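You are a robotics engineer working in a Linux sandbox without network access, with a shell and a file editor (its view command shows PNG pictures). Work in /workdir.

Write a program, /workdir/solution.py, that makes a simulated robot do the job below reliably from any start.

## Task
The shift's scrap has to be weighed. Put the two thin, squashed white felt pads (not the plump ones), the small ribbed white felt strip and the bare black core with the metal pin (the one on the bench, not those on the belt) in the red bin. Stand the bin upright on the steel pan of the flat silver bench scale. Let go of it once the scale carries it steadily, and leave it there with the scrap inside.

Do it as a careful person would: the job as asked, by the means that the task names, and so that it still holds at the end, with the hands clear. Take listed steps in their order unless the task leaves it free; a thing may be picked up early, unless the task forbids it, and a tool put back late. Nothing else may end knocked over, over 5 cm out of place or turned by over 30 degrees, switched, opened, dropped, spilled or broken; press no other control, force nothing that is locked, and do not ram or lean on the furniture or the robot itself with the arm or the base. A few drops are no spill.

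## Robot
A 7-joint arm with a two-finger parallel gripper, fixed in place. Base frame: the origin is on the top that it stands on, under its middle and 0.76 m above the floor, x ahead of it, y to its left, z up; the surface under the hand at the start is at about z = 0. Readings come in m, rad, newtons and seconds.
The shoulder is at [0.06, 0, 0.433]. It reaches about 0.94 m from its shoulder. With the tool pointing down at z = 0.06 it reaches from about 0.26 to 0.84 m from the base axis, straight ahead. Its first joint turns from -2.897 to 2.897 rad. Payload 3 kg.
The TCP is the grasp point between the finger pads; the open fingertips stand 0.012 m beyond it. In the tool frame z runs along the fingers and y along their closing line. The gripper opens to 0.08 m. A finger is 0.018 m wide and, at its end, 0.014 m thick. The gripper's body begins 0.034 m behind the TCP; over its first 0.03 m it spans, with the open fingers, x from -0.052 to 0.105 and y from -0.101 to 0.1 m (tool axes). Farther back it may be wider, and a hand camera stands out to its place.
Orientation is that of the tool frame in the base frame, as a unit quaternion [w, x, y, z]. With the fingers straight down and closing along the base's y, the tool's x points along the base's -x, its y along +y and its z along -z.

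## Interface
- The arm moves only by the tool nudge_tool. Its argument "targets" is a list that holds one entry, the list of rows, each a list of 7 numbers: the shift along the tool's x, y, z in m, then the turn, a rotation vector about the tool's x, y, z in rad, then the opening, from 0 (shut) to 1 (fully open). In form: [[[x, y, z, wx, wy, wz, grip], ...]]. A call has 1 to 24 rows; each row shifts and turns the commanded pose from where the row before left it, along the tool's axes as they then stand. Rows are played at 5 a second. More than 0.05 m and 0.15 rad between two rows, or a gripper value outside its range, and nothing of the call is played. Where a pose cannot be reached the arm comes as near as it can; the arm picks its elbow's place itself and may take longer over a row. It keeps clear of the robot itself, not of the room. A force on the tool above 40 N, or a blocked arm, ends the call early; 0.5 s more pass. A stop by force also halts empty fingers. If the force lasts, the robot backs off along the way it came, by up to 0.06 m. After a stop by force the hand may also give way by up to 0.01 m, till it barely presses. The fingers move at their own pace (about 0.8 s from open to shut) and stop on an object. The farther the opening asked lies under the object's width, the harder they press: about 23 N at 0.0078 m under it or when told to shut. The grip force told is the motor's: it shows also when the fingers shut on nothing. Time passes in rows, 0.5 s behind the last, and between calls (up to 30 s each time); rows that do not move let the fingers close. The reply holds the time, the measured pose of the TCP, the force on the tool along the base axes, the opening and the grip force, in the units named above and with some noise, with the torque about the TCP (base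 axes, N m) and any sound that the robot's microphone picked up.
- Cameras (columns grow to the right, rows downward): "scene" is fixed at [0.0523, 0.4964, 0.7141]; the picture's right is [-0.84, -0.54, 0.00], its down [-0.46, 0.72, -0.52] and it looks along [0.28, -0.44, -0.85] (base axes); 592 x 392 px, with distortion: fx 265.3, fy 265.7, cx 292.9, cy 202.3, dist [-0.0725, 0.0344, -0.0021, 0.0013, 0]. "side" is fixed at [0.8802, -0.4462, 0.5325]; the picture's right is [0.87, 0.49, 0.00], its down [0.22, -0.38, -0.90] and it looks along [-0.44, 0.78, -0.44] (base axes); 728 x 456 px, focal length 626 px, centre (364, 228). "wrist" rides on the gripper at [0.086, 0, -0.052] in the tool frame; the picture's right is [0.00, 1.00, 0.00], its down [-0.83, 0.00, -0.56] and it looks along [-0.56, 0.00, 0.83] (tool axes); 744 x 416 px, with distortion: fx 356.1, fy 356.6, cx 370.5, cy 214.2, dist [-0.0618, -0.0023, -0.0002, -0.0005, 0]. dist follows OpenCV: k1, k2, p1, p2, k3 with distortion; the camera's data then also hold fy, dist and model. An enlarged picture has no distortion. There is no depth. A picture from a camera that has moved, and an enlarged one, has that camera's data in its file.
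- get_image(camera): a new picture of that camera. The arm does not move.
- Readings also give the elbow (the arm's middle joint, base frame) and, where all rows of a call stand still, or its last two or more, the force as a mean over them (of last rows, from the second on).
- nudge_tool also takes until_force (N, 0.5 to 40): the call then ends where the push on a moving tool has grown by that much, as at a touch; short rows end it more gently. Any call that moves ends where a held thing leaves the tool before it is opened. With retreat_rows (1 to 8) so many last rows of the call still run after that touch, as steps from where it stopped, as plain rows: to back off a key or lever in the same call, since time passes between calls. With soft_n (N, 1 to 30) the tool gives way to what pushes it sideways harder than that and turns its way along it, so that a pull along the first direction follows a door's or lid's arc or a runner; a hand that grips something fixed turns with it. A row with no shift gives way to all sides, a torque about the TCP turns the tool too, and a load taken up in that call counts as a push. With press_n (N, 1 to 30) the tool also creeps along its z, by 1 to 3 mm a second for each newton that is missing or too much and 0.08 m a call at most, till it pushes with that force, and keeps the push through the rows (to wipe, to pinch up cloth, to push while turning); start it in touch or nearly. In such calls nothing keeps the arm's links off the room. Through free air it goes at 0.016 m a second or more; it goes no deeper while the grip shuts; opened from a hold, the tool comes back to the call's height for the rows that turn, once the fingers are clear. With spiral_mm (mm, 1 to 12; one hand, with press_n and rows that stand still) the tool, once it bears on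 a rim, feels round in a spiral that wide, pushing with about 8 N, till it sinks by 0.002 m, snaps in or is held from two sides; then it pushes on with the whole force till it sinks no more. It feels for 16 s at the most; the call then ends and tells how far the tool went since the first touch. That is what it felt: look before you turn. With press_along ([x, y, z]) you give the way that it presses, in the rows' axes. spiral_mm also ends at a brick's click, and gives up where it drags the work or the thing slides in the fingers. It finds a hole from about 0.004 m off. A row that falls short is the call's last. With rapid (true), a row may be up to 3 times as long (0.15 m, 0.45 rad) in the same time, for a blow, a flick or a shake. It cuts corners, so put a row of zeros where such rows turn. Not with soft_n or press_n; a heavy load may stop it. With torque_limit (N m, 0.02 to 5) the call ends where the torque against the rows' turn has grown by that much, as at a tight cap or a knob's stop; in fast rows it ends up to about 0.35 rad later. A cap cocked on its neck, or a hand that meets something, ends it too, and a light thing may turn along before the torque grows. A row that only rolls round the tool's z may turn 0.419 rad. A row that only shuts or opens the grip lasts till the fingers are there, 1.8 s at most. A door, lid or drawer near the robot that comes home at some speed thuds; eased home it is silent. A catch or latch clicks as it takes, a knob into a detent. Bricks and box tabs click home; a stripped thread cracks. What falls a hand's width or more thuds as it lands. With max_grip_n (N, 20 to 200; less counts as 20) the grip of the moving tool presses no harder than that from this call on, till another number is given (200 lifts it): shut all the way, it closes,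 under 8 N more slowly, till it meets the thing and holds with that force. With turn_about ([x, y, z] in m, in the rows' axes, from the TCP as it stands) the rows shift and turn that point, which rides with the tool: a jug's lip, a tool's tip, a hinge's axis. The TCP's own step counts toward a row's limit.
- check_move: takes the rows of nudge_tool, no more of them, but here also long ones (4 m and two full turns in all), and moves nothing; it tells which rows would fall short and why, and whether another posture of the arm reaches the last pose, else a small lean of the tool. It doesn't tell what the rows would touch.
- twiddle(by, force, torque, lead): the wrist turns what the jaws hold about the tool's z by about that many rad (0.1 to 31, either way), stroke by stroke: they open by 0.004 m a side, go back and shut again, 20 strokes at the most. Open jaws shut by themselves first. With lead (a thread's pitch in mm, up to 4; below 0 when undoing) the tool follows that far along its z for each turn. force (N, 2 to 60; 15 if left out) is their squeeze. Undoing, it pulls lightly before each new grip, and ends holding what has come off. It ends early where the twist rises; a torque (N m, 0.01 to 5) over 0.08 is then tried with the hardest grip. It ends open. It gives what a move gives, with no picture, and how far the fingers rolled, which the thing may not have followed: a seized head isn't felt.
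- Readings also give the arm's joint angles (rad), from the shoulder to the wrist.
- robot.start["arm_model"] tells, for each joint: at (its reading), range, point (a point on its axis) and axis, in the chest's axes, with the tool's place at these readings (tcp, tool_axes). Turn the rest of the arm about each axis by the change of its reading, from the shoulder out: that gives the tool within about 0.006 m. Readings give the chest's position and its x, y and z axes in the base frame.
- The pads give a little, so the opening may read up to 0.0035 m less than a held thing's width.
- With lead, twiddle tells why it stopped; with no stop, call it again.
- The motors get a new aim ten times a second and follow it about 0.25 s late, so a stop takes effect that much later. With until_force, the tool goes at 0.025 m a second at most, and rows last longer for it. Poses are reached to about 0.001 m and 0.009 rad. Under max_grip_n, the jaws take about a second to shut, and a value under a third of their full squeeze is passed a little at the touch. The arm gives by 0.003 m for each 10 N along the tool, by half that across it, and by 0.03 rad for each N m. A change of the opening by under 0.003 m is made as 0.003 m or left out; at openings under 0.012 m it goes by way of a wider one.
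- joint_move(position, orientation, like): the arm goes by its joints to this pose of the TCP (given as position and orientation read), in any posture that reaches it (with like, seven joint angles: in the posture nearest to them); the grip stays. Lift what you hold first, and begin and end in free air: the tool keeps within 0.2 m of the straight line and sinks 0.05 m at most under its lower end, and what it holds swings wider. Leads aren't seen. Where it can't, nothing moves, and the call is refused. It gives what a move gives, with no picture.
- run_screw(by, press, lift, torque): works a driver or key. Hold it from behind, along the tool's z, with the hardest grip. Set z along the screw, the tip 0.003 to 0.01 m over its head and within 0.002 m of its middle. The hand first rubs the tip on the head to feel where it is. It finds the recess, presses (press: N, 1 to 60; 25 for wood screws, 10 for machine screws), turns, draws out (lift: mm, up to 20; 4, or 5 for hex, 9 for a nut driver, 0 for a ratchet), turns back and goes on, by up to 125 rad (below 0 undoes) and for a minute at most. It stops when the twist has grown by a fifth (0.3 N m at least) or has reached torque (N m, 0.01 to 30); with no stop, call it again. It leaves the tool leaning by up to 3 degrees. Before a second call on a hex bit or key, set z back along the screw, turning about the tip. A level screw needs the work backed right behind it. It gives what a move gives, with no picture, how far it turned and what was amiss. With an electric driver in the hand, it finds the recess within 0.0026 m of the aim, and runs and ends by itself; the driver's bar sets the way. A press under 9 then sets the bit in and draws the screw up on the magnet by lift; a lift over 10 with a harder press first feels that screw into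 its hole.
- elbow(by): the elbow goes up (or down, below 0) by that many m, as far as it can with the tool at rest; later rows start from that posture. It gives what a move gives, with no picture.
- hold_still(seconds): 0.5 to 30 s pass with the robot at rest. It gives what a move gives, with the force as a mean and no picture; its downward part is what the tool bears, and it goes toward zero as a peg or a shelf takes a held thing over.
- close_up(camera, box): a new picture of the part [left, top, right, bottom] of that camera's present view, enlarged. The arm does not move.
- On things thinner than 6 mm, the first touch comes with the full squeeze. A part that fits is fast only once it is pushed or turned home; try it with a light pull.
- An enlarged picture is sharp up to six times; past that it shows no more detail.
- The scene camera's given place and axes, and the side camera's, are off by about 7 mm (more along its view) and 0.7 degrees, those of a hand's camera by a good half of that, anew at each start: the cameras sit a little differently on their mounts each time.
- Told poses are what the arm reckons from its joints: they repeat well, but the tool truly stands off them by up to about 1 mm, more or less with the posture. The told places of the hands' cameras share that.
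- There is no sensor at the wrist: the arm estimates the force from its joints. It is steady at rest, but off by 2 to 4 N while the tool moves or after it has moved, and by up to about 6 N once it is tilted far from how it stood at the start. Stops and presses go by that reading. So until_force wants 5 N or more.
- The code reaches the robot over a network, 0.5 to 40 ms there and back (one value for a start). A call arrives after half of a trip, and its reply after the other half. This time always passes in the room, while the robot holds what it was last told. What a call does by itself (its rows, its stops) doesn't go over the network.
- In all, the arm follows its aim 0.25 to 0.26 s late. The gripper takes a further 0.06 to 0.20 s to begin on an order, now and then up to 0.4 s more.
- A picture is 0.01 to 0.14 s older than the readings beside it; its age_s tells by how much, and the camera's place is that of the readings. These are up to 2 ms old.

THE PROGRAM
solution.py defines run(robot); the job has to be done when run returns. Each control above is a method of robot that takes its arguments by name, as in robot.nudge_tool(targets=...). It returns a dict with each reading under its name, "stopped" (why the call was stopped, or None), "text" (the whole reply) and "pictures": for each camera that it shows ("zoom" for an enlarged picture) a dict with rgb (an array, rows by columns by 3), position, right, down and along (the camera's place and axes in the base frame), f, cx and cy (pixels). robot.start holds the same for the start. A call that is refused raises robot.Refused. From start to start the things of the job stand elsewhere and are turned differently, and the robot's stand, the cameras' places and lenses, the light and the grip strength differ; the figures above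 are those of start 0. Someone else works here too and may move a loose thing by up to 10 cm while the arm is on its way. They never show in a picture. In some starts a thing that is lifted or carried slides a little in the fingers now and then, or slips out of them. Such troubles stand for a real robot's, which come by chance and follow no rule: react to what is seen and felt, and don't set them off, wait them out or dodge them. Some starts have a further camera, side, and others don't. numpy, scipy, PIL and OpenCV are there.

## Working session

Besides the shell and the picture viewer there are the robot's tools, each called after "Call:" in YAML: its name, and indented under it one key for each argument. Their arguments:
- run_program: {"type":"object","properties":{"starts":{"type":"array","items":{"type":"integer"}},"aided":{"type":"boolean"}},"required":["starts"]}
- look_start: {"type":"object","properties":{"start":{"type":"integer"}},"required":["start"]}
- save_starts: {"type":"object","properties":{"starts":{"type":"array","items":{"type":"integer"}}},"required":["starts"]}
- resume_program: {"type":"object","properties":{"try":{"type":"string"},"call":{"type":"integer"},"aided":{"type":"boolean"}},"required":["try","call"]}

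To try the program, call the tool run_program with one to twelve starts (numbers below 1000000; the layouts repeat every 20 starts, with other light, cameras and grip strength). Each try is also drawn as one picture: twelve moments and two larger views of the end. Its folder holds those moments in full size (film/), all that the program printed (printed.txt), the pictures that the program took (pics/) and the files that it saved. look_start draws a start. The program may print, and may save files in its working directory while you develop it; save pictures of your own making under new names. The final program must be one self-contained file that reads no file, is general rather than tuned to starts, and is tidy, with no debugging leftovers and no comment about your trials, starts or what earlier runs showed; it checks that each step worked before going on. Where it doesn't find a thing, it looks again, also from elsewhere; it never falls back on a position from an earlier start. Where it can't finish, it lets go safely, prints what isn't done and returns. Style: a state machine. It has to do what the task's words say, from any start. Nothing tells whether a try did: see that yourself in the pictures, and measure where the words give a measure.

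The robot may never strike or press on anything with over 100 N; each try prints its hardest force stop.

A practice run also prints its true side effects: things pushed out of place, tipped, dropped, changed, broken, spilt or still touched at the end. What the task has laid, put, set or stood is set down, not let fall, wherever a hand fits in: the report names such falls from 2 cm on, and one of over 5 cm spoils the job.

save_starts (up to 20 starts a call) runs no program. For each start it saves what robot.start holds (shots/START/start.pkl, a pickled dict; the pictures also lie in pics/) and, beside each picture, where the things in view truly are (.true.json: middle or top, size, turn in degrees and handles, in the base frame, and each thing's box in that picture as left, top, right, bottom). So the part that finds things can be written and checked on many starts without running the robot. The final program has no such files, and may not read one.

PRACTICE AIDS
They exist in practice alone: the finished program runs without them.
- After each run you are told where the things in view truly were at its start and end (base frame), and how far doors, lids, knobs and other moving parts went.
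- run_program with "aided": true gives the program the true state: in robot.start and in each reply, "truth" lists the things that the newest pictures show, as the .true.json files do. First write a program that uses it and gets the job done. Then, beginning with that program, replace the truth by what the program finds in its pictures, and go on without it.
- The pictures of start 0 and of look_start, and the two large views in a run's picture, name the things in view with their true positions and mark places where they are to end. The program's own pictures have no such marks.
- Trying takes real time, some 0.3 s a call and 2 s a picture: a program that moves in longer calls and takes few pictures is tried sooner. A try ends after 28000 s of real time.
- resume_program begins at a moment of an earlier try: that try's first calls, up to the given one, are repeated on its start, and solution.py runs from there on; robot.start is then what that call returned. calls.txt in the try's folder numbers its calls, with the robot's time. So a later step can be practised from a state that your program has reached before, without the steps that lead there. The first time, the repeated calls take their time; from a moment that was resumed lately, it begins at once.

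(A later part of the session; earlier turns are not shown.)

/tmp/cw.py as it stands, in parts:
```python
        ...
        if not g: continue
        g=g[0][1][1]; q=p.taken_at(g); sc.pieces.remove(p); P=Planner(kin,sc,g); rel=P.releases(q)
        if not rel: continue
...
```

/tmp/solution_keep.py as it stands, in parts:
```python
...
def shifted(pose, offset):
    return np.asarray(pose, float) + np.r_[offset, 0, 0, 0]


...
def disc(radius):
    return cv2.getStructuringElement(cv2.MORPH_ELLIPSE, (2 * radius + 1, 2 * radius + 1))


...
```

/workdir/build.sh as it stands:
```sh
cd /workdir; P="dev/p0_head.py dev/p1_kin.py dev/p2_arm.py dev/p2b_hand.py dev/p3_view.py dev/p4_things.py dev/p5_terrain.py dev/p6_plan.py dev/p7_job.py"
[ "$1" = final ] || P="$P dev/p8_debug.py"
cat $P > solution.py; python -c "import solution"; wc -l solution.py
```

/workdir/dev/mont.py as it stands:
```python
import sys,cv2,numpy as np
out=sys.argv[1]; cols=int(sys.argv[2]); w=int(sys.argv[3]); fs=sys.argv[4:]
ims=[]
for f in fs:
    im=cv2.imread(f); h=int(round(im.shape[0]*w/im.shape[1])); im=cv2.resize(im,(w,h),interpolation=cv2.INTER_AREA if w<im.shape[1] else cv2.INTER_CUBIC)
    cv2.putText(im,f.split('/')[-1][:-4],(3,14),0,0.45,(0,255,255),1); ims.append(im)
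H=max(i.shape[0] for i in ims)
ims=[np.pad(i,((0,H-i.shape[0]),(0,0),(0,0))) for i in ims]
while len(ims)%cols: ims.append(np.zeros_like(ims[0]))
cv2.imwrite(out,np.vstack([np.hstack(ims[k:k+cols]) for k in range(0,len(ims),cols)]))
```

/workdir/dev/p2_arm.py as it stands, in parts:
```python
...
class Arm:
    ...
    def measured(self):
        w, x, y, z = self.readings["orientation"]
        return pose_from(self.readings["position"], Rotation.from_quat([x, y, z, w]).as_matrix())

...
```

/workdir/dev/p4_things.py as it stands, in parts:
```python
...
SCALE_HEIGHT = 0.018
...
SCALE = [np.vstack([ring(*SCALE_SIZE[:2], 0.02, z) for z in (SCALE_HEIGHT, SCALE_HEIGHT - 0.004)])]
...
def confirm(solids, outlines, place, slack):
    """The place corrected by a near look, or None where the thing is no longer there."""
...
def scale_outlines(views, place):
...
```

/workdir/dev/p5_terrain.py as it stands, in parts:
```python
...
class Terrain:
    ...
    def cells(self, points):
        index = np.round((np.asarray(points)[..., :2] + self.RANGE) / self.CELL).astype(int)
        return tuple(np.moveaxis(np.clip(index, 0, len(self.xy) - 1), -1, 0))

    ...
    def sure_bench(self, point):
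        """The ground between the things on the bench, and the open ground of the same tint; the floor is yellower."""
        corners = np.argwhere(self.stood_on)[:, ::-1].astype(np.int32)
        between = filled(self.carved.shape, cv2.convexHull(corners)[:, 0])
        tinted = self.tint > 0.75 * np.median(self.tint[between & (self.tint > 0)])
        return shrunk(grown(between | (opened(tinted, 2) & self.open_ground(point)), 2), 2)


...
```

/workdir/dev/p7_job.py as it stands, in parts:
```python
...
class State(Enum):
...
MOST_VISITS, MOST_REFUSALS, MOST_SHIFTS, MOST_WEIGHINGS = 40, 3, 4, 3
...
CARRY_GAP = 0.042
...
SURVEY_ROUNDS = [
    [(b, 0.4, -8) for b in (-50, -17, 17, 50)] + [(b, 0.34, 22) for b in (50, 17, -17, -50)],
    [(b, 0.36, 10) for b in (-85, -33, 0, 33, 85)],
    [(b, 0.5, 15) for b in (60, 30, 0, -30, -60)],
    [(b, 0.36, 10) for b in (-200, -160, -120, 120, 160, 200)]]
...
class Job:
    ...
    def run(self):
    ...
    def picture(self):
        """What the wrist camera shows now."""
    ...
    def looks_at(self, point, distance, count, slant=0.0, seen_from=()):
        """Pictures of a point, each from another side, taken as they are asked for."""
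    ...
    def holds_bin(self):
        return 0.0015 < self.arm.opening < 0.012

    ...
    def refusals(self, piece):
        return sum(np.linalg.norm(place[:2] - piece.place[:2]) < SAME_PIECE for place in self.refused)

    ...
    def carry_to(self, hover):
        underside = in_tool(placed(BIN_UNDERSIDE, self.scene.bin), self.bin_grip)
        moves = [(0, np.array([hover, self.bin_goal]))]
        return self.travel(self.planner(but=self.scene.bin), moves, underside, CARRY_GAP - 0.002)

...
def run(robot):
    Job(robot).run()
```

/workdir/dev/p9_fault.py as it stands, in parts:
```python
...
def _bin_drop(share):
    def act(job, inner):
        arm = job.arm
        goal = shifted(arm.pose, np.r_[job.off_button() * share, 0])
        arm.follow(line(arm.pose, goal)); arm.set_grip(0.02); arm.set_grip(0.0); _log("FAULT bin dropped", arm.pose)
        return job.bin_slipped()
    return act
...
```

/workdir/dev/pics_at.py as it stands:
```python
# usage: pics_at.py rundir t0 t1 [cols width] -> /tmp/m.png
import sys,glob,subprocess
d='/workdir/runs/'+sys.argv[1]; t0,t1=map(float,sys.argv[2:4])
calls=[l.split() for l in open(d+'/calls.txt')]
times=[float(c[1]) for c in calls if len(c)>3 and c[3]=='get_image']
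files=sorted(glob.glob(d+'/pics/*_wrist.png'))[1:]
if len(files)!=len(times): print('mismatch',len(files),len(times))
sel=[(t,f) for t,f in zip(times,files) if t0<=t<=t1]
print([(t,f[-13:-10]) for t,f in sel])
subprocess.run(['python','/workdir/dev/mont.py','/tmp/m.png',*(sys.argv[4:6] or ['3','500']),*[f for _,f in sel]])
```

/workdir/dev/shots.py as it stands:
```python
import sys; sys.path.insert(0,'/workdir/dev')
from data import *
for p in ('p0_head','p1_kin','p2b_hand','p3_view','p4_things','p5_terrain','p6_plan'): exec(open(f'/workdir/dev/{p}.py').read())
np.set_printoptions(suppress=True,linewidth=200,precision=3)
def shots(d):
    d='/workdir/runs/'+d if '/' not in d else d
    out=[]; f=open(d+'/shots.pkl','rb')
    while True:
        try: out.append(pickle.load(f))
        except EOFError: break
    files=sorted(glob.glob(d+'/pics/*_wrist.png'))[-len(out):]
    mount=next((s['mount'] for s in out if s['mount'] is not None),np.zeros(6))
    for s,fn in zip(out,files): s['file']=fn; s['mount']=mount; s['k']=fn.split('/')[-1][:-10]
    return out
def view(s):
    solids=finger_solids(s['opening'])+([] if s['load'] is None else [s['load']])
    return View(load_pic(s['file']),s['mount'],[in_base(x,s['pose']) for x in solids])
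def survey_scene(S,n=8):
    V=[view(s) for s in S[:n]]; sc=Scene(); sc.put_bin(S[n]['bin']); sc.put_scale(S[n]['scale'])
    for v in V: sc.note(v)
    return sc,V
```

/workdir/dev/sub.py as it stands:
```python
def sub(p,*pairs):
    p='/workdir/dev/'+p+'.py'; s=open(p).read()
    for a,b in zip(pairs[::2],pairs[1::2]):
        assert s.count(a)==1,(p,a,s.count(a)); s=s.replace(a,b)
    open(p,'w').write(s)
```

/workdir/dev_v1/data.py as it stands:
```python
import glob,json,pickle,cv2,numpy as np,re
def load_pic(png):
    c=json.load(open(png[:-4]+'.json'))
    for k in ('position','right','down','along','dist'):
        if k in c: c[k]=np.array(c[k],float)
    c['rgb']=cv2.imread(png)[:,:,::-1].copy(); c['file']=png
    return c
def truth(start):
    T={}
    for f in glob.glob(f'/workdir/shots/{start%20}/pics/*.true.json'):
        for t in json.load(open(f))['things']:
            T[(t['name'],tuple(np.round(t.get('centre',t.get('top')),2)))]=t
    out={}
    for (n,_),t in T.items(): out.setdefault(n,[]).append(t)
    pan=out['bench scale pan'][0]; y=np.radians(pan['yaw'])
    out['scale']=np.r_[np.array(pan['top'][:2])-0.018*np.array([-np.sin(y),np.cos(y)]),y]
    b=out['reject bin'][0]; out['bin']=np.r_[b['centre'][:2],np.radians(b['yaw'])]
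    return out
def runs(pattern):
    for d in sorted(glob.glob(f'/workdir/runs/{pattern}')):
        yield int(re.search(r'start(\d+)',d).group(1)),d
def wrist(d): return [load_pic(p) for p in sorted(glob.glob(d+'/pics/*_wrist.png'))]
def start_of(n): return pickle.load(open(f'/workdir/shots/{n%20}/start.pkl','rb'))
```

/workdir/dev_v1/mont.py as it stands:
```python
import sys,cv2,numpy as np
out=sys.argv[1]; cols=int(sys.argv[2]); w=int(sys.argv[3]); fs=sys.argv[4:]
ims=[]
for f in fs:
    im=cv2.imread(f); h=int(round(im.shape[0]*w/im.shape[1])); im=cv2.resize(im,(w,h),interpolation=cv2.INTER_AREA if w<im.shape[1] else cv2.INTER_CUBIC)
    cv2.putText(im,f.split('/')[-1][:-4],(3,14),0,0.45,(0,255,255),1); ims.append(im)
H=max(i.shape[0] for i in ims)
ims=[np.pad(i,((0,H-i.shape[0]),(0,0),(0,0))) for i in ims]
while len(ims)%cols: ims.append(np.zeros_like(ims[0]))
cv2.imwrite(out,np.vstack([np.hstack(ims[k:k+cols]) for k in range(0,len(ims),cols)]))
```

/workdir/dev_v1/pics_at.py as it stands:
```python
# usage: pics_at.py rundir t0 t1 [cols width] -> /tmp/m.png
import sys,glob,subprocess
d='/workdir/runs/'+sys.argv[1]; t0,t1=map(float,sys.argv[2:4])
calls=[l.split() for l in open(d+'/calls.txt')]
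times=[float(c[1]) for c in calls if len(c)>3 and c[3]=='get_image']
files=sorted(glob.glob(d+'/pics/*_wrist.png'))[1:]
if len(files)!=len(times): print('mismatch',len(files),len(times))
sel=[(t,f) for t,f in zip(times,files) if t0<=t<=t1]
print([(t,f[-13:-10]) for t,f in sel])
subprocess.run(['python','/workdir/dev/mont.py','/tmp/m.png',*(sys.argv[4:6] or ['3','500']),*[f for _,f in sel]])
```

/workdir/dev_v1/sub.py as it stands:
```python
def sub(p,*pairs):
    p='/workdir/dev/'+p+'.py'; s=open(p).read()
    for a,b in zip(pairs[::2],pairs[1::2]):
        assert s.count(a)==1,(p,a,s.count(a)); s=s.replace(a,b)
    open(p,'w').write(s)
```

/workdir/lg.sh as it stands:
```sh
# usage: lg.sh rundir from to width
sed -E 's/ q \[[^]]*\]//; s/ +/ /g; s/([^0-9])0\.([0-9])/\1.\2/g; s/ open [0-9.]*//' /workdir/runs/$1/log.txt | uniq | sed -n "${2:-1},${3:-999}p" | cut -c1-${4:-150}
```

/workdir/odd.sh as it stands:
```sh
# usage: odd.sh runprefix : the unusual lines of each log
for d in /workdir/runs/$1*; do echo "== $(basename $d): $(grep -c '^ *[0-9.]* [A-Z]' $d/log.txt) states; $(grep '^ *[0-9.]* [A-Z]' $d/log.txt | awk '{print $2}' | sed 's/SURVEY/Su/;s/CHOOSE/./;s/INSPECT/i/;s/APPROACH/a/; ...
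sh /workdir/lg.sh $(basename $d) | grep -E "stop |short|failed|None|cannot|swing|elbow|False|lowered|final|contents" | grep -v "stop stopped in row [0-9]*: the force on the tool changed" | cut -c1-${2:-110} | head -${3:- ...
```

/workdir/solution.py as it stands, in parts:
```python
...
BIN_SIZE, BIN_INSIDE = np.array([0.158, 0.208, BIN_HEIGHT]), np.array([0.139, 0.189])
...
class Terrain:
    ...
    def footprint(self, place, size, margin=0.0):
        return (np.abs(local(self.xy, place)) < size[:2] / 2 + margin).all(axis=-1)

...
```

```bash
cd /workdir; cat > /tmp/ed.py <<'EOF'
import sys,re; sys.path.insert(0,'/workdir/dev')
from sub import sub
sub('p2_arm','''        miss = np.linalg.norm(self.measured[:3] - aim[:3])
''','''        miss = self.measured[:3] - aim[:3]
''','''        arrived = not reply["stopped"] and miss < 0.004 and askew < 0.03
        self.pose = np.array(aim) if arrived else self.measured
''','''        arrived = not reply["stopped"] and np.linalg.norm(miss) < 0.008 and askew < 0.03
        # Rows are steps from the commanded pose, so a miss beyond the arm's usual one would stay in all later moves.
        self.pose = shifted(aim, miss * (np.abs(miss) > 0.0015)) if arrived else self.measured
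''')
sub('p6_plan','''        risky = ~self.terrain.sure_bench(self.scene.scale) | (cv2.dilate(self.heights, disc(3)) > 0.013)
''','''        safe = self.terrain.sure_bench(self.scene.scale) & (self.heights < 0.016)
        risk = np.exp(-cv2.distanceTransform(safe.astype(np.uint8), cv2.DIST_L2, 3) * self.terrain.CELL / 0.04)
''','2 * run[-1] * risky[self.terrain.cells(way)].mean()','3 * run[-1] * risk[self.terrain.cells(way)].mean()')
sub('p7_job','''    def find_scale(self):
        for view in self.looks_at(np.r_[self.scene.scale[:2], SCALE_HEIGHT], 0.4, 4):
            place = find_scale([view])
            if place is not None:
''','''    def confirm_scale(self, view):
        """The scale's place by those of its edges that the bin leaves in view; or None."""
        return confirm(SCALE, scale_outlines([view], self.scene.scale), self.scene.scale, 0.035)

    def find_scale(self):
        for view in self.looks_at(np.r_[self.scene.scale[:2], SCALE_HEIGHT], 0.4, 4):
            place = find_scale([view])
            if place is None:
                place = self.confirm_scale(view)
            if place is not None:
''','''        old = self.scene.scale
        place = confirm(SCALE, scale_outlines([self.picture()], old), old, 0.03)
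''','''        old, place = self.scene.scale, self.confirm_scale(self.picture())
''','''            scale = confirm(SCALE, scale_outlines([view], self.scene.scale), self.scene.scale, 0.04)
''','''            scale = self.confirm_scale(view)
''','''        arrived = self.carry_to(shifted(self.bin_goal, np.r_[aside, CARRY_GAP]))
''','''        hover = shifted(self.bin_goal, np.r_[aside, CARRY_GAP])
        arrived = self.carry_to(hover) or (self.holds_bin() and self.carry_to(hover))
''')
EOF
python /tmp/ed.py; sed -i 's/sc.pieces.remove(p)/sc.pieces=[x for x in sc.pieces if x is not p]/' /tmp/cw.py; python /tmp/cw.py 013_start45 022_start72 022_start70 017_start48 023_start75 023_start77 010_start47 017_start59 017_start41 013_start42 023_start80 013_start44
```

```text
013_start45 ['19cm z0.16', '6cm z0.16', '6cm z0.16', '14cm z0.16']
022_start72 ['8cm z0.16', '18cm z0.16', '4cm z0.16', '15cm z0.16']
022_start70 ['27cm z0.16', '16cm z0.16', '6cm z0.16', '3cm z0.16']
017_start48 ['27cm z0.16', '6cm z0.16', '16cm z0.16', '6cm z0.16']
023_start75 ['7cm z0.16', '23cm z0.16', '6cm z0.16', '16cm z0.16']
023_start77 ['18cm z0.16', '7cm z0.16', '7cm z0.16', '16cm z0.16']
010_start47 ['6cm z0.16', '15cm z0.16', '10cm z0.16', '15cm z0.16']
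017_start59 ['8cm z0.16', '25cm z0.16', '16cm z0.16']
017_start41 ['21cm z0.16', '6cm z0.16', '14cm z0.16', '10cm z0.16']
013_start42 ['27cm z0.16', '5cm z0.16', '5cm z0.16', '9cm z0.16']
023_start80 ['19cm z0.16', '7cm z0.16', '7cm z0.16', '14cm z0.16']
013_start44 ['19cm z0.16', '4cm z0.16', '7cm z0.16', '16cm z0.16']
```

View /tmp/m.png

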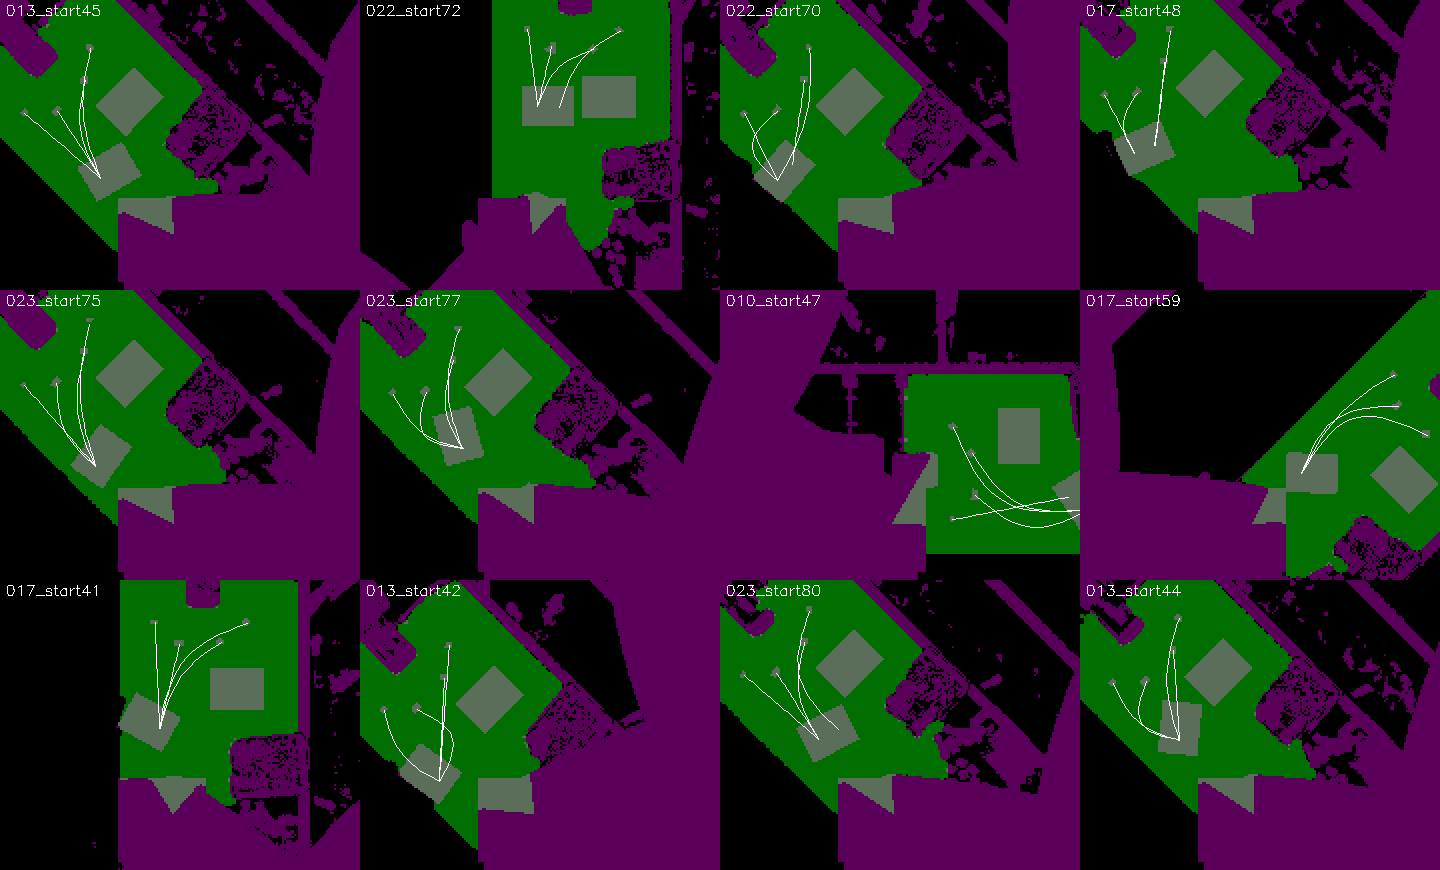

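```bash
cd /workdir; cat > /tmp/ed.py <<'EOF'
import sys,re; sys.path.insert(0,'/workdir/dev')
from sub import sub
sub('p6_plan','''        safe = self.terrain.sure_bench(self.scene.scale) & (self.heights < 0.016)
''','''        safe = self.terrain.sure_bench(self.scene.scale) & (self.heights < 0.016)
        safe |= self.terrain.footprint(self.scene.bin, BIN_SIZE, 0.01)
''')
EOF
python /tmp/ed.py; sh build.sh; cat dev/p9_fault.py >> solution.py; cat >> solution.py <<'EOF'
FAULTS = {15: [("set_bin_down", _bin_drop(1.6), 1)],
          6: [("stow", _by_wall, 4)],
          7: [("check_scale", _bin_drop(0.0), 1), ("stow", _by_wall, 1)]}
EOF
python -c "import solution"
```

```text
1820 solution.py
```

Call:
run_program:
  starts: [95,66,67]
  aided: true

```text
start 95: the program ran to its end; ended at 290 s after 226 calls; force stops 0; side effects: none; picture: runs/024_start95/film.png
truly, at the start (base frame, m): crushed pad middle [0.816, 0.338, 0.006], turned -10.0 degrees; reject bin middle [0.271, 0.291, 0.043], turned -125.0 degrees; crushed pad middle [0.689, 0.359, 0.006], turned -2.0 degrees; ribbed felt strip middle [0.558, 0.601, 0.005], turned -135.0 degrees; core with a torn wire middle [0.552, 0.481, 0.009], turned -135.0 degrees; bench scale pan top [0.614, 0.164, 0.018], turned -135.0 degrees; bench scale tare button middle [0.501, 0.199, 0.019], slid to -0.0 (shut 0.0, open 0.002); bench scale middle [0.601, 0.177, 0.009], turned -135.0 degrees; wick sleeve middle [0.433, 0.027, 0.013], turned -82.0 degrees; wick sleeve middle [0.445, 0.023, 0.008], turned -72.0 degrees; wick sleeve middle [0.416, 0.017, 0.017], turned 3.0 degrees; wick sleeve middle [0.446, 0.018, 0.009], turned -72.0 degrees; wick sleeve middle [0.427, 0.012, 0.013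], turned -37.0 degrees; wick sleeve middle [0.416, 0.013, 0.013], turned -52.0 degrees; wick sleeve middle [0.45, 0.014, 0.007], turned -70.0 degrees; wick sleeve middle [0.43, 0.008, 0.012], turned -42.0 degrees
truly, at the end (base frame, m): crushed pad middle [0.652, 0.184, 0.027], turned 115.0 degrees; reject bin middle [0.608, 0.164, 0.061], turned 135.0 degrees; crushed pad middle [0.572, 0.131, 0.027], turned -66.0 degrees; ribbed felt strip middle [0.556, 0.173, 0.026], turned 108.0 degrees; core with a torn wire middle [0.639, 0.241, 0.03], turned -166.0 degrees; bench scale pan top [0.614, 0.164, 0.018], turned -135.0 degrees; bench scale middle [0.601, 0.177, 0.009], turned -135.0 degrees; bench scale tare button middle [0.501, 0.199, 0.019], slid to -0.0 (shut 0.0, open 0.002); wick sleeve middle [0.463, 0.006, 0.009], turned -155.0 degrees; wick sleeve middle [0.487, -0.014, 0.009], turned -57.0 degrees; wick sleeve middle [0.445, 0.023, 0.008], turned -72.0 degrees; wick sleeve middle [0.454, 0.002, 0.014], turned -117.0 degrees; wick sleeve middle [0.433, 0.027, 0.013], turned -82.0 degrees; wick sleeve middle [0.49, -0.018, 0.009], turned -55.0 degrees; wick sleeve middle [0.498, -0.024, 0.009], turned -59.0 degrees; wick sleeve middle [0.446, 0.018, 0.009], turned -72.0 degrees
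truly, parts that move: bench scale tare button slides from 0 (shut) to 2 (open) mm: -0 at the start, -0 to -0 on the way, -0 at the end; test key slides from 0 (shut) to 5 (open) mm: -0 at the start, -0 to -0 on the way, -0 at the end; tester power switch turns from 0 (shut) to 90 (open) degrees: 90 at the start, 90 to 90 on the way, 90 at the end; emergency stop slides from 0 (shut) to 9 (open) mm: -0 at the start, -0 to -0 on the way, -0 at the end; call lamp switch turns from 0 (shut) to 90 (open) degrees: 0 at the start, 0 to 0 on the way, 0 at the end; bench lamp switch turns from 0 (shut) to 90 (open) degrees: 90 at the start, 90 to 90 on the way, 90 at the end

start 66: the program ran to its end; ended at 328 s after 230 calls; force stops 0; side effects: none; picture: runs/024_start66/film.png
truly, at the start (base frame, m): crushed pad middle [0.389, -0.334, 0.006], turned 35.0 degrees; reject bin middle [-0.01, -0.845, 0.043], turned 148.0 degrees; crushed pad middle [0.283, -0.409, 0.006], turned 43.0 degrees; ribbed felt strip middle [0.02, -0.33, 0.005], turned -90.0 degrees; core with a torn wire middle [0.1, -0.42, 0.009], turned -90.0 degrees; bench scale pan top [0.368, -0.6, 0.018], turned -90.0 degrees; test key middle [0.169, -0.147, 0.05], slid to -0.0 (shut 0.0, open 0.005); tester power switch middle [0.223, -0.147, 0.05], turned to 90.0 degrees (shut 0.0, open 90.0)
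truly, at the end (base frame, m): crushed pad middle [0.374, -0.638, 0.027], turned 42.0 degrees; reject bin middle [0.365, -0.601, 0.061], turned 180.0 degrees; crushed pad middle [0.308, -0.56, 0.027], turned -1.0 degrees; ribbed felt strip middle [0.309, -0.559, 0.038], turned -6.0 degrees; core with a torn wire middle [0.302, -0.672, 0.06], turned -86.0 degrees; bench scale pan top [0.368, -0.6, 0.018], turned -90.0 degrees; bench scale middle [0.35, -0.6, 0.009], turned -90.0 degrees; bench scale tare button middle [0.264, -0.655, 0.019], slid to -0.0 (shut 0.0, open 0.002); wick sleeve middle [0.404, -0.815, 0.009], turned -12.0 degrees; wick sleeve middle [0.373, -0.818, 0.009], turned -110.0 degrees; wick sleeve middle [0.419, -0.815, 0.009], turned -14.0 degrees; wick sleeve middle [0.409, -0.816, 0.009], turned -10.0 degrees; wick sleeve middle [0.37, -0.827, 0.014], turned -72.0 degrees; wick sleeve middle [0.348, -0.819, 0.008], turned -27.0 degrees; wick sleeve middle [0.413, -0.818, 0.009], turned -14.0 degrees; wick sleeve middle [0.337, -0.825, 0.013], turned -37.0 degrees
truly, parts that move: test key slides from 0 (shut) to 5 (open) mm: -0 at the start, -0 to -0 on the way, -0 at the end; tester power switch turns from 0 (shut) to 90 (open) degrees: 90 at the start, 90 to 90 on the way, 90 at the end; call lamp switch turns from 0 (shut) to 90 (open) degrees: 0 at the start, 0 to 0 on the way, 0 at the end; bench scale tare button slides from 0 (shut) to 2 (open) mm: -0 at the start, -0 to -0 on the way, -0 at the end; emergency stop slides from 0 (shut) to 9 (open) mm: -0 at the start, -0 to -0 on the way, -0 at the end; bench lamp switch turns from 0 (shut) to 90 (open) degrees: 90 at the start, 90 to 90 on the way, 90 at the end

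start 67: the program ran to its end; ended at 258 s after 193 calls; force stops 0; side effects: none; picture: runs/024_start67/film.png
truly, at the start (base frame, m): crushed pad middle [0.389, -0.234, 0.006], turned 35.0 degrees; reject bin middle [0.101, -0.754, 0.043], turned -57.0 degrees; crushed pad middle [0.283, -0.309, 0.006], turned 43.0 degrees; ribbed felt strip middle [0.02, -0.23, 0.005], turned -90.0 degrees; core with a torn wire middle [0.1, -0.32, 0.009], turned -90.0 degrees; bench scale pan top [0.368, -0.5, 0.018], turned -90.0 degrees; bench scale middle [0.35, -0.5, 0.009], turned -90.0 degrees; bench scale tare button middle [0.264, -0.555, 0.019], slid to -0.0 (shut 0.0, open 0.002); finished core middle [0.662, -0.328, 0.006], turned 177.0 degrees; fitted pad middle [0.663, -0.312, 0.007], turned 177.0 degrees; tester power switch middle [0.223, -0.047, 0.05], turned to 90.0 degrees (shut 0.0, open 90.0); vaporiser core middle [0.664, -0.458, 0.006], turned 21.0 degrees; test key middle [0.169, -0.047, 0.05], slid to -0.0 (shut 0.0, open 0.005)
truly, at the end (base frame, m): crushed pad middle [0.368, -0.548, 0.027], turned 159.0 degrees; reject bin middle [0.371, -0.5, 0.061], turned 0.0 degrees; crushed pad middle [0.412, -0.472, 0.027], turned 164.0 degrees; ribbed felt strip middle [0.332, -0.45, 0.026], turned 180.0 degrees; core with a torn wire middle [0.36, -0.446, 0.03], turned -120.0 degrees; bench scale pan top [0.368, -0.5, 0.018], turned -90.0 degrees; bench scale middle [0.35, -0.5, 0.009], turned -90.0 degrees; bench scale tare button middle [0.264, -0.555, 0.019], slid to -0.0 (shut 0.0, open 0.002); wick sleeve middle [0.372, -0.706, 0.005], turned -88.0 degrees; wick sleeve middle [0.406, -0.703, 0.005], turned -86.0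 degrees; wick sleeve middle [0.373, -0.718, 0.009], turned -110.0 degrees; wick sleeve middle [0.404, -0.715, 0.009], turned -12.0 degrees; wick sleeve middle [0.419, -0.715, 0.009], turned -14.0 degrees; wick sleeve middle [0.409, -0.716, 0.009], turned -10.0 degrees; wick sleeve middle [0.37, -0.727, 0.014], turned -72.0 degrees; wick sleeve middle [0.348, -0.719, 0.008], turned -27.0 degrees
truly, parts that move: bench scale tare button slides from 0 (shut) to 2 (open) mm: -0 at the start, -0 to -0 on the way, -0 at the end; tester power switch turns from 0 (shut) to 90 (open) degrees: 90 at the start, 90 to 90 on the way, 90 at the end; test key slides from 0 (shut) to 5 (open) mm: -0 at the start, -0 to -0 on the way, -0 at the end; call lamp switch turns from 0 (shut) to 90 (open) degrees: 0 at the start, 0 to 0 on the way, 0 at the end; emergency stop slides from 0 (shut) to 9 (open) mm: -0 at the start, -0 to -0 on the way, -0 at the end; bench lamp switch turns from 0 (shut) to 90 (open) degrees: 90 at the start, 90 to 90 on the way, 90 at the end
```

```bash
cd /workdir; sh odd.sh 024 110 0; sh lg.sh 024_start66 | awk '/FAULT dropped/{f=1} f' | grep -v -E "cand|CHOOSE" | cut -c1-120 | head -36; python - <<'EOF'
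import sys,subprocess; sys.path.insert(0,'dev')
from shots import *
S=shots('024_start66'); ts=[float(l.split()[0]) for l in open('runs/024_start66/log.txt') if 'contents' in l]
k=int(np.argmin([abs(s['time']-ts[-1]) for s in S]))
for s in S[k-5:]:
    print(s['k'],round(s['time']),[(np.round(t['centre'],3)) for t in s['truth'] if t['name'].startswith('core with')])
subprocess.run(['python','dev/mont.py','/tmp/m.png','3','500']+[s['file'] for s in S[k-3:k+1]]+[S[-3]['file'],S[-1]['file']])
EOF
```

```text
== 024_start66: 55 states; Su FAULT . g k d FB IPS FB s IPS . i a p FAULT SE . i a IPS . i a g k d FB IPS FB s . c fs g k h d v 
== 024_start67: 43 states; Su FAULT . i a p FAULT SE IPS IPS IPS IPS . c fs g k FAULT FB . c fs g k h d v 
== 024_start95: 51 states; Su FAULT IPS SE c IPS IPS IPS IPS . c fs g k h FAULT FB . c fs g k FB . c fs g k h d v 
 157.3 FAULT dropped at [ .087 -.535 .1 .48 0. 0. ]
 159.4 SEARCH at [ .087 -.535 .15 .48 0. 0. ]
 161.7 INSPECT at [ .107 -.527 .277 .349 .524 0. ]
 167.8 sight felt [ .088 -.536 .479] size [22.8 30. 10.4] mis .26 n2
 167.8 APPROACH at [ .076 -.466 .122 -1.396 -.262 0. ]
 167.8 INSPECT at [ .076 -.466 .122 -1.396 -.262 0. ]
 175.3 sight core [ .119 -.416 1.704] size [26. 42. 19.] mis .87 n3
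 175.3 APPROACH at [ .071 -.479 .122 1.047 -.262 0. ]
 178.7 sight core [ .119 -.422 1.534] size [26. 42. 19.] mis .35 n1
 180.4 line_up (.0084 [[ .119 -.422 .015 6.246 0. 0. ]]) 8
 180.4 PICK at [ .119 -.422 .095 -.037 0. 0. ]
 188.5 pinch ok .0210 .0252 26.3000
 188.5 STOW at [ .119 -.422 .015 -.037 0. 0. ]
 192.1 confirm bin [-.002 .001 .001]
 193.6 line_up (.8370 [[-.006 -.679 .036 6.067 .175 .349]]) 8
 202.7 INSPECT at [-.006 -.679 .155 -.217 .175 .349]
 207.7 sight felt [ .087 -.534 2.053] size [33.2 20.4 12. ] mis .54 n3
 207.7 APPROACH at [ .074 -.463 .122 -1.396 -.262 0. ]
 207.7 GRIP_BIN at [ .074 -.463 .122 -1.396 -.262 0. ]
 211.5 confirm bin [ 0. -.001 .001]
 212.5 line_up (.5228 [[ .079 -.679 .059 4.148 0. 0. ] [ .4 -.405 .059 4.147 0. 0. ]]) 8
 218.6 CARRY_BIN at [ .079 -.679 .059 -2.135 0. 0. ]
 222.9 SET_BIN_DOWN at [ .4 -.405 .101 -2.137 0. 0. ]
 226.3 stop stopped in row 14: the force on the tool changed by as much as was ask [ 0. -0. .012]
 227.8 lowered True .0001 (.7000 .8000 -1.6000)
 237.0 steady (2.1000 .8000 -1.3000) .0008
 241.7 FIND_BIN at [ .4 -.406 .138 -2.14 .003 .001]
 244.6 find_bin [ .338 -.365 2.573 0. ]
 244.6 INSPECT at [ .329 -.382 .361 -2.094 .524 0. ]
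 249.3 sight felt [ .089 -.534 .471] size [22.2 28.8 11.2] mis .29 n3
 249.3 APPROACH at [ .14 -.488 .122 -2.443 -.262 0. ]
 251.6 sight felt [ .089 -.535 .469] size [21.8 29.2 11.2] mis .24 n3
 252.9 line_up (.0000 [[ .089 -.535 .015 3.611 0. 0. ]]) 8
 252.9 PICK at [ .089 -.535 .095 -2.673 0. 0. ]
 260.5 pinch ok .0242 .0244 2.6000
 260.5 STOW at [ .089 -.536 .015 -2.673 0. 0. ]
201 252 [array([ 0.291, -0.405,  0.012])]
213 268 [array([ 0.291, -0.405,  0.012])]
216 271 [array([ 0.291, -0.405,  0.012])]
220 278 [array([ 0.291, -0.405,  0.012])]
228 286 [array([ 0.291, -0.405,  0.012])]
231 292 [array([ 0.291, -0.405,  0.012])]
235 295 [array([ 0.291, -0.405,  0.012])]
238 298 [array([ 0.291, -0.405,  0.012])]
246 308 [array([ 0.26 , -0.602,  0.1  ])]
264 328 [array([ 0.302, -0.672,  0.06 ])]
```

View /tmp/m.png

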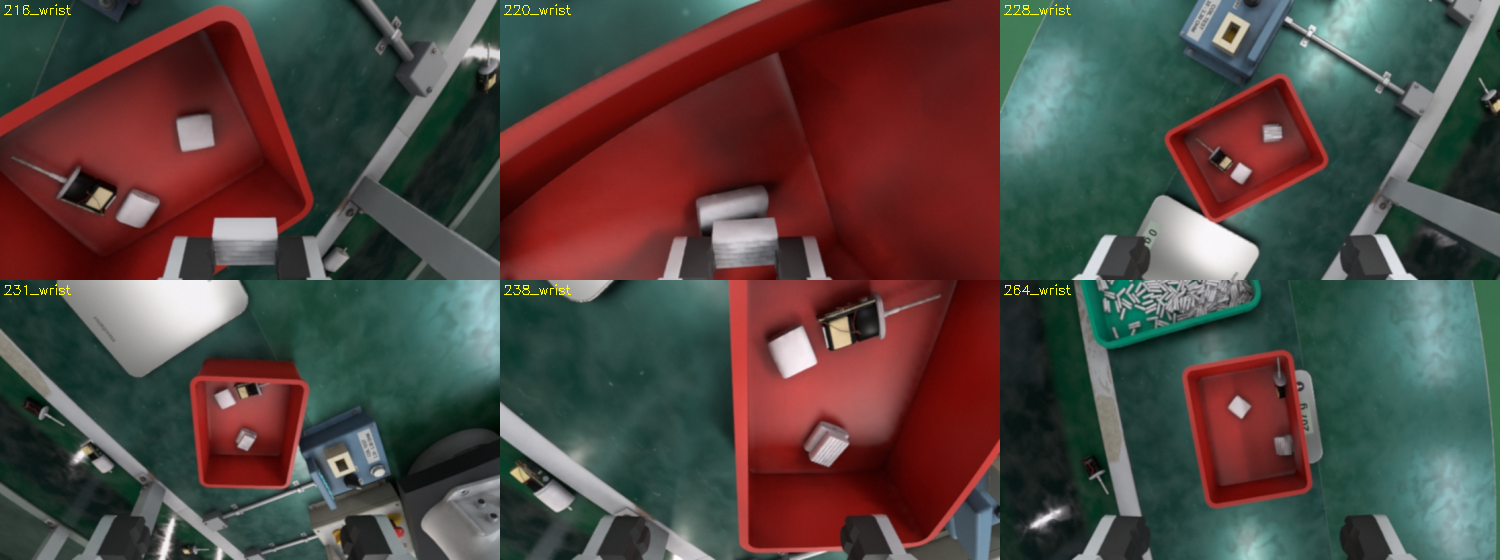

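```bash
cd /workdir; awk '$1>=294' runs/024_start66/log.txt | sed -E 's/ +/ /g' | cut -c1-190; awk '$2>=297 && $2<=312' runs/024_start66/calls.txt | tr '\n' ';'; python dev/pics_at.py 024_start66 300 320 1 600; echo; sh lg.sh 024_start95 | awk '/FAULT bin dropped/{f=1} f' | grep -v -E "cand|CHOOSE" | cut -c1-150 | head -22
```

```text
 295.1 find_scale [ 0.351 -0.6 4.71 0. ]
 295.1 GRIP_BIN at [ 0.361 -0.586 0.329 1.047 0.524 0. ] q [-1.248 0.37 0.246 1.92 -0.824 0.775 -1.494] open 0.0800
 298.3 confirm bin [-0.001 0.001 0.006]
 299.3 line_up (0.1052 [[ 0.4 -0.403 0.059 7.287 0. 0. ] [ 0.441 -0.601 0.077 7.851 0. 0. ]]) 8
 305.3 CARRY_BIN at [ 0.4 -0.403 0.059 1.004 0. 0. ] q [-1.196 0.738 0.246 2.166 -0.585 0.302 -1.449] open 0.0036
 307.9 CHECK_SCALE at [ 0.398 -0.531 0.119 1.568 0. 0. ] q [-1.443 0.806 0.447 1.843 -0.571 0.618 -2.21 ] open 0.0036
 307.9 confirm scale [-0.002 -0. -0.005]
 310.1 SET_BIN_DOWN at [ 0.439 -0.601 0.119 1.568 0. 0. ] q [-1.377 1.009 0.463 1.45 -0.55 0.81 -2.285] open 0.0036
 312.9 stop stopped in row 11: the force on the tool changed by as much as was ask [0. 0. 0.024]
 314.9 stop stopped in row 8: the force on the tool changed by as much as was aske [ 0. -0.001 0.019]
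 316.4 stop stopped in row 5: the force on the tool changed by as much as was aske [-0. 0. 0.019]
 318.6 lowered True 0.0069 (1.2000 1.7000 -0.7000)
 321.7 steady (1.3000 1.7000 -0.6000) 0.0010
 325.6 VERIFY at [ 0.44 -0.602 0.163 1.565 -0.003 -0. ] q [-1.384 0.923 0.476 1.48 -0.511 0.859 -2.3 ] open 0.0796
 328.4 find_bin [ 0.366 -0.602 -0.003 0.018]
 328.4 confirm scale [ 0.003 -0. 0.001]
 328.4 final END [ 0.001 -0.004] -1.5673
204 298.3 s nudge_tool;205 298.3 s get_image;206 298.6 s check_move;207 299.3 s nudge_tool;208 300.4 s nudge_tool;209 304.2 s nudge_tool;210 305.3 s nudge_tool;211 305.4 s check_move;212 307.9 s nudge_tool;213 307.9 s get_image;214 310.1 s nudge_tool;[(307.9, '246')]

 227.0 FAULT bin dropped [.742 .19 .119 .786 0. 0. ]
 230.7 FIND_BIN at [.742 .19 .199 .786 0. 0. ]
 233.4 find_bin [.696 .249 2.378 0. ]
 233.4 COUNT at [.693 .261 .361 1.396 .524 0. ]
 234.5 find_bin [.696 .249 2.38 0. ]
 234.5 contents {'felt': 3, 'core': 1}
 234.5 FIND_SCALE at [.7 .268 .361 1.396 .524 0. ]
 237.1 find_scale None
 237.1 confirm scale [ .002 -0. 0. ]
 237.1 GRIP_BIN at [.602 .194 .329 1.396 .524 0. ]
 240.3 confirm bin [-.002 -.001 .003]
 241.3 line_up (.0112 [[.747 .198 .059 7.095 0. 0. ] [.665 .111 .077 7.069 0. 0. ]]) 8
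 246.3 stop stopped in row 5: the force on the tool changed by as much as was aske [-.001 -0. .007]
 246.3 short .0065
 248.5 CARRY_BIN at [ .746 .198 .069 .815 -.004 .002]
 249.9 stop stopped in row 5: the held thing left the tool; the commanded pose is [ .027 .003 -.001]
 249.9 travel failed 1 ((0 [[.684 .191 .129 7.069 0. 0. ] [.665 .111 .087 7.069 0. 0. ]]))
 253.7 FIND_BIN at [.711 .195 .208 .799 0. 0. ]
 256.2 find_bin [.69 .25 2.327 0. ]
 256.2 COUNT at [.669 .262 .361 1.047 .524 0. ]
 258.3 find_bin [.694 .247 2.365 0. ]
 258.3 contents {'felt': 3, 'core': 1}
```

View /tmp/m.png

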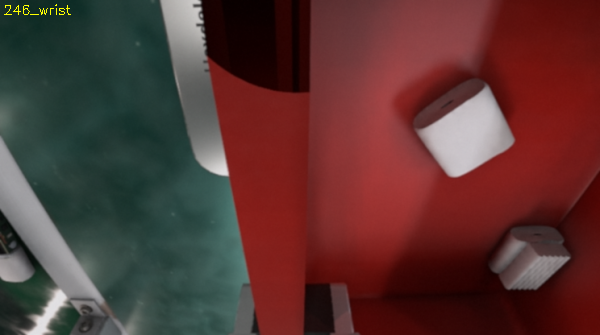

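```bash
cd /workdir; cat > /tmp/ed.py <<'EOF'
import sys,re; sys.path.insert(0,'/workdir/dev')
from sub import sub
sub('p7_job','self.to_scale = self.scale_doubted = self.scale_settled = False','self.to_scale = self.scale_doubted = self.scale_settled = self.weighed = False',
'''            return State.SURVEY if self.survey_round < len(SURVEY_ROUNDS) else State.FIND_SCALE
''','''            return State.SURVEY if self.survey_round < len(SURVEY_ROUNDS) else self.weigh()
''','''    def may_shift_bin(self):''','''    def weigh(self):
        return State.END if self.weighed else State.FIND_SCALE

    def may_shift_bin(self):''','''            self.missing[self.piece.kind] -= 1
            self.piece = None
''','''            self.missing[self.piece.kind] -= 1
            self.piece, self.weighed = None, False
''','''            outside = sum(piece.kind == kind and self.refusals(piece) < MOST_REFUSALS for piece in self.scene.pieces)
''','''            outside = sum(p.kind == kind and not p.plump and self.refusals(p) < MOST_REFUSALS for p in self.scene.pieces)
''','''        return State.CHOOSE if any(self.missing.values()) else State.FIND_SCALE
''','''        return State.CHOOSE if any(self.missing.values()) else self.weigh()
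''','''                self.bin_grip = self.arm.pose
''','''                self.bin_grip, self.weighed = self.arm.pose, False
''','''                    return State.END
                return State.GRIP_BIN''','''                    self.weighed = True
                    return State.COUNT
                return State.GRIP_BIN''')
EOF
python /tmp/ed.py; sh build.sh
```

```text
1824 solution.py
```

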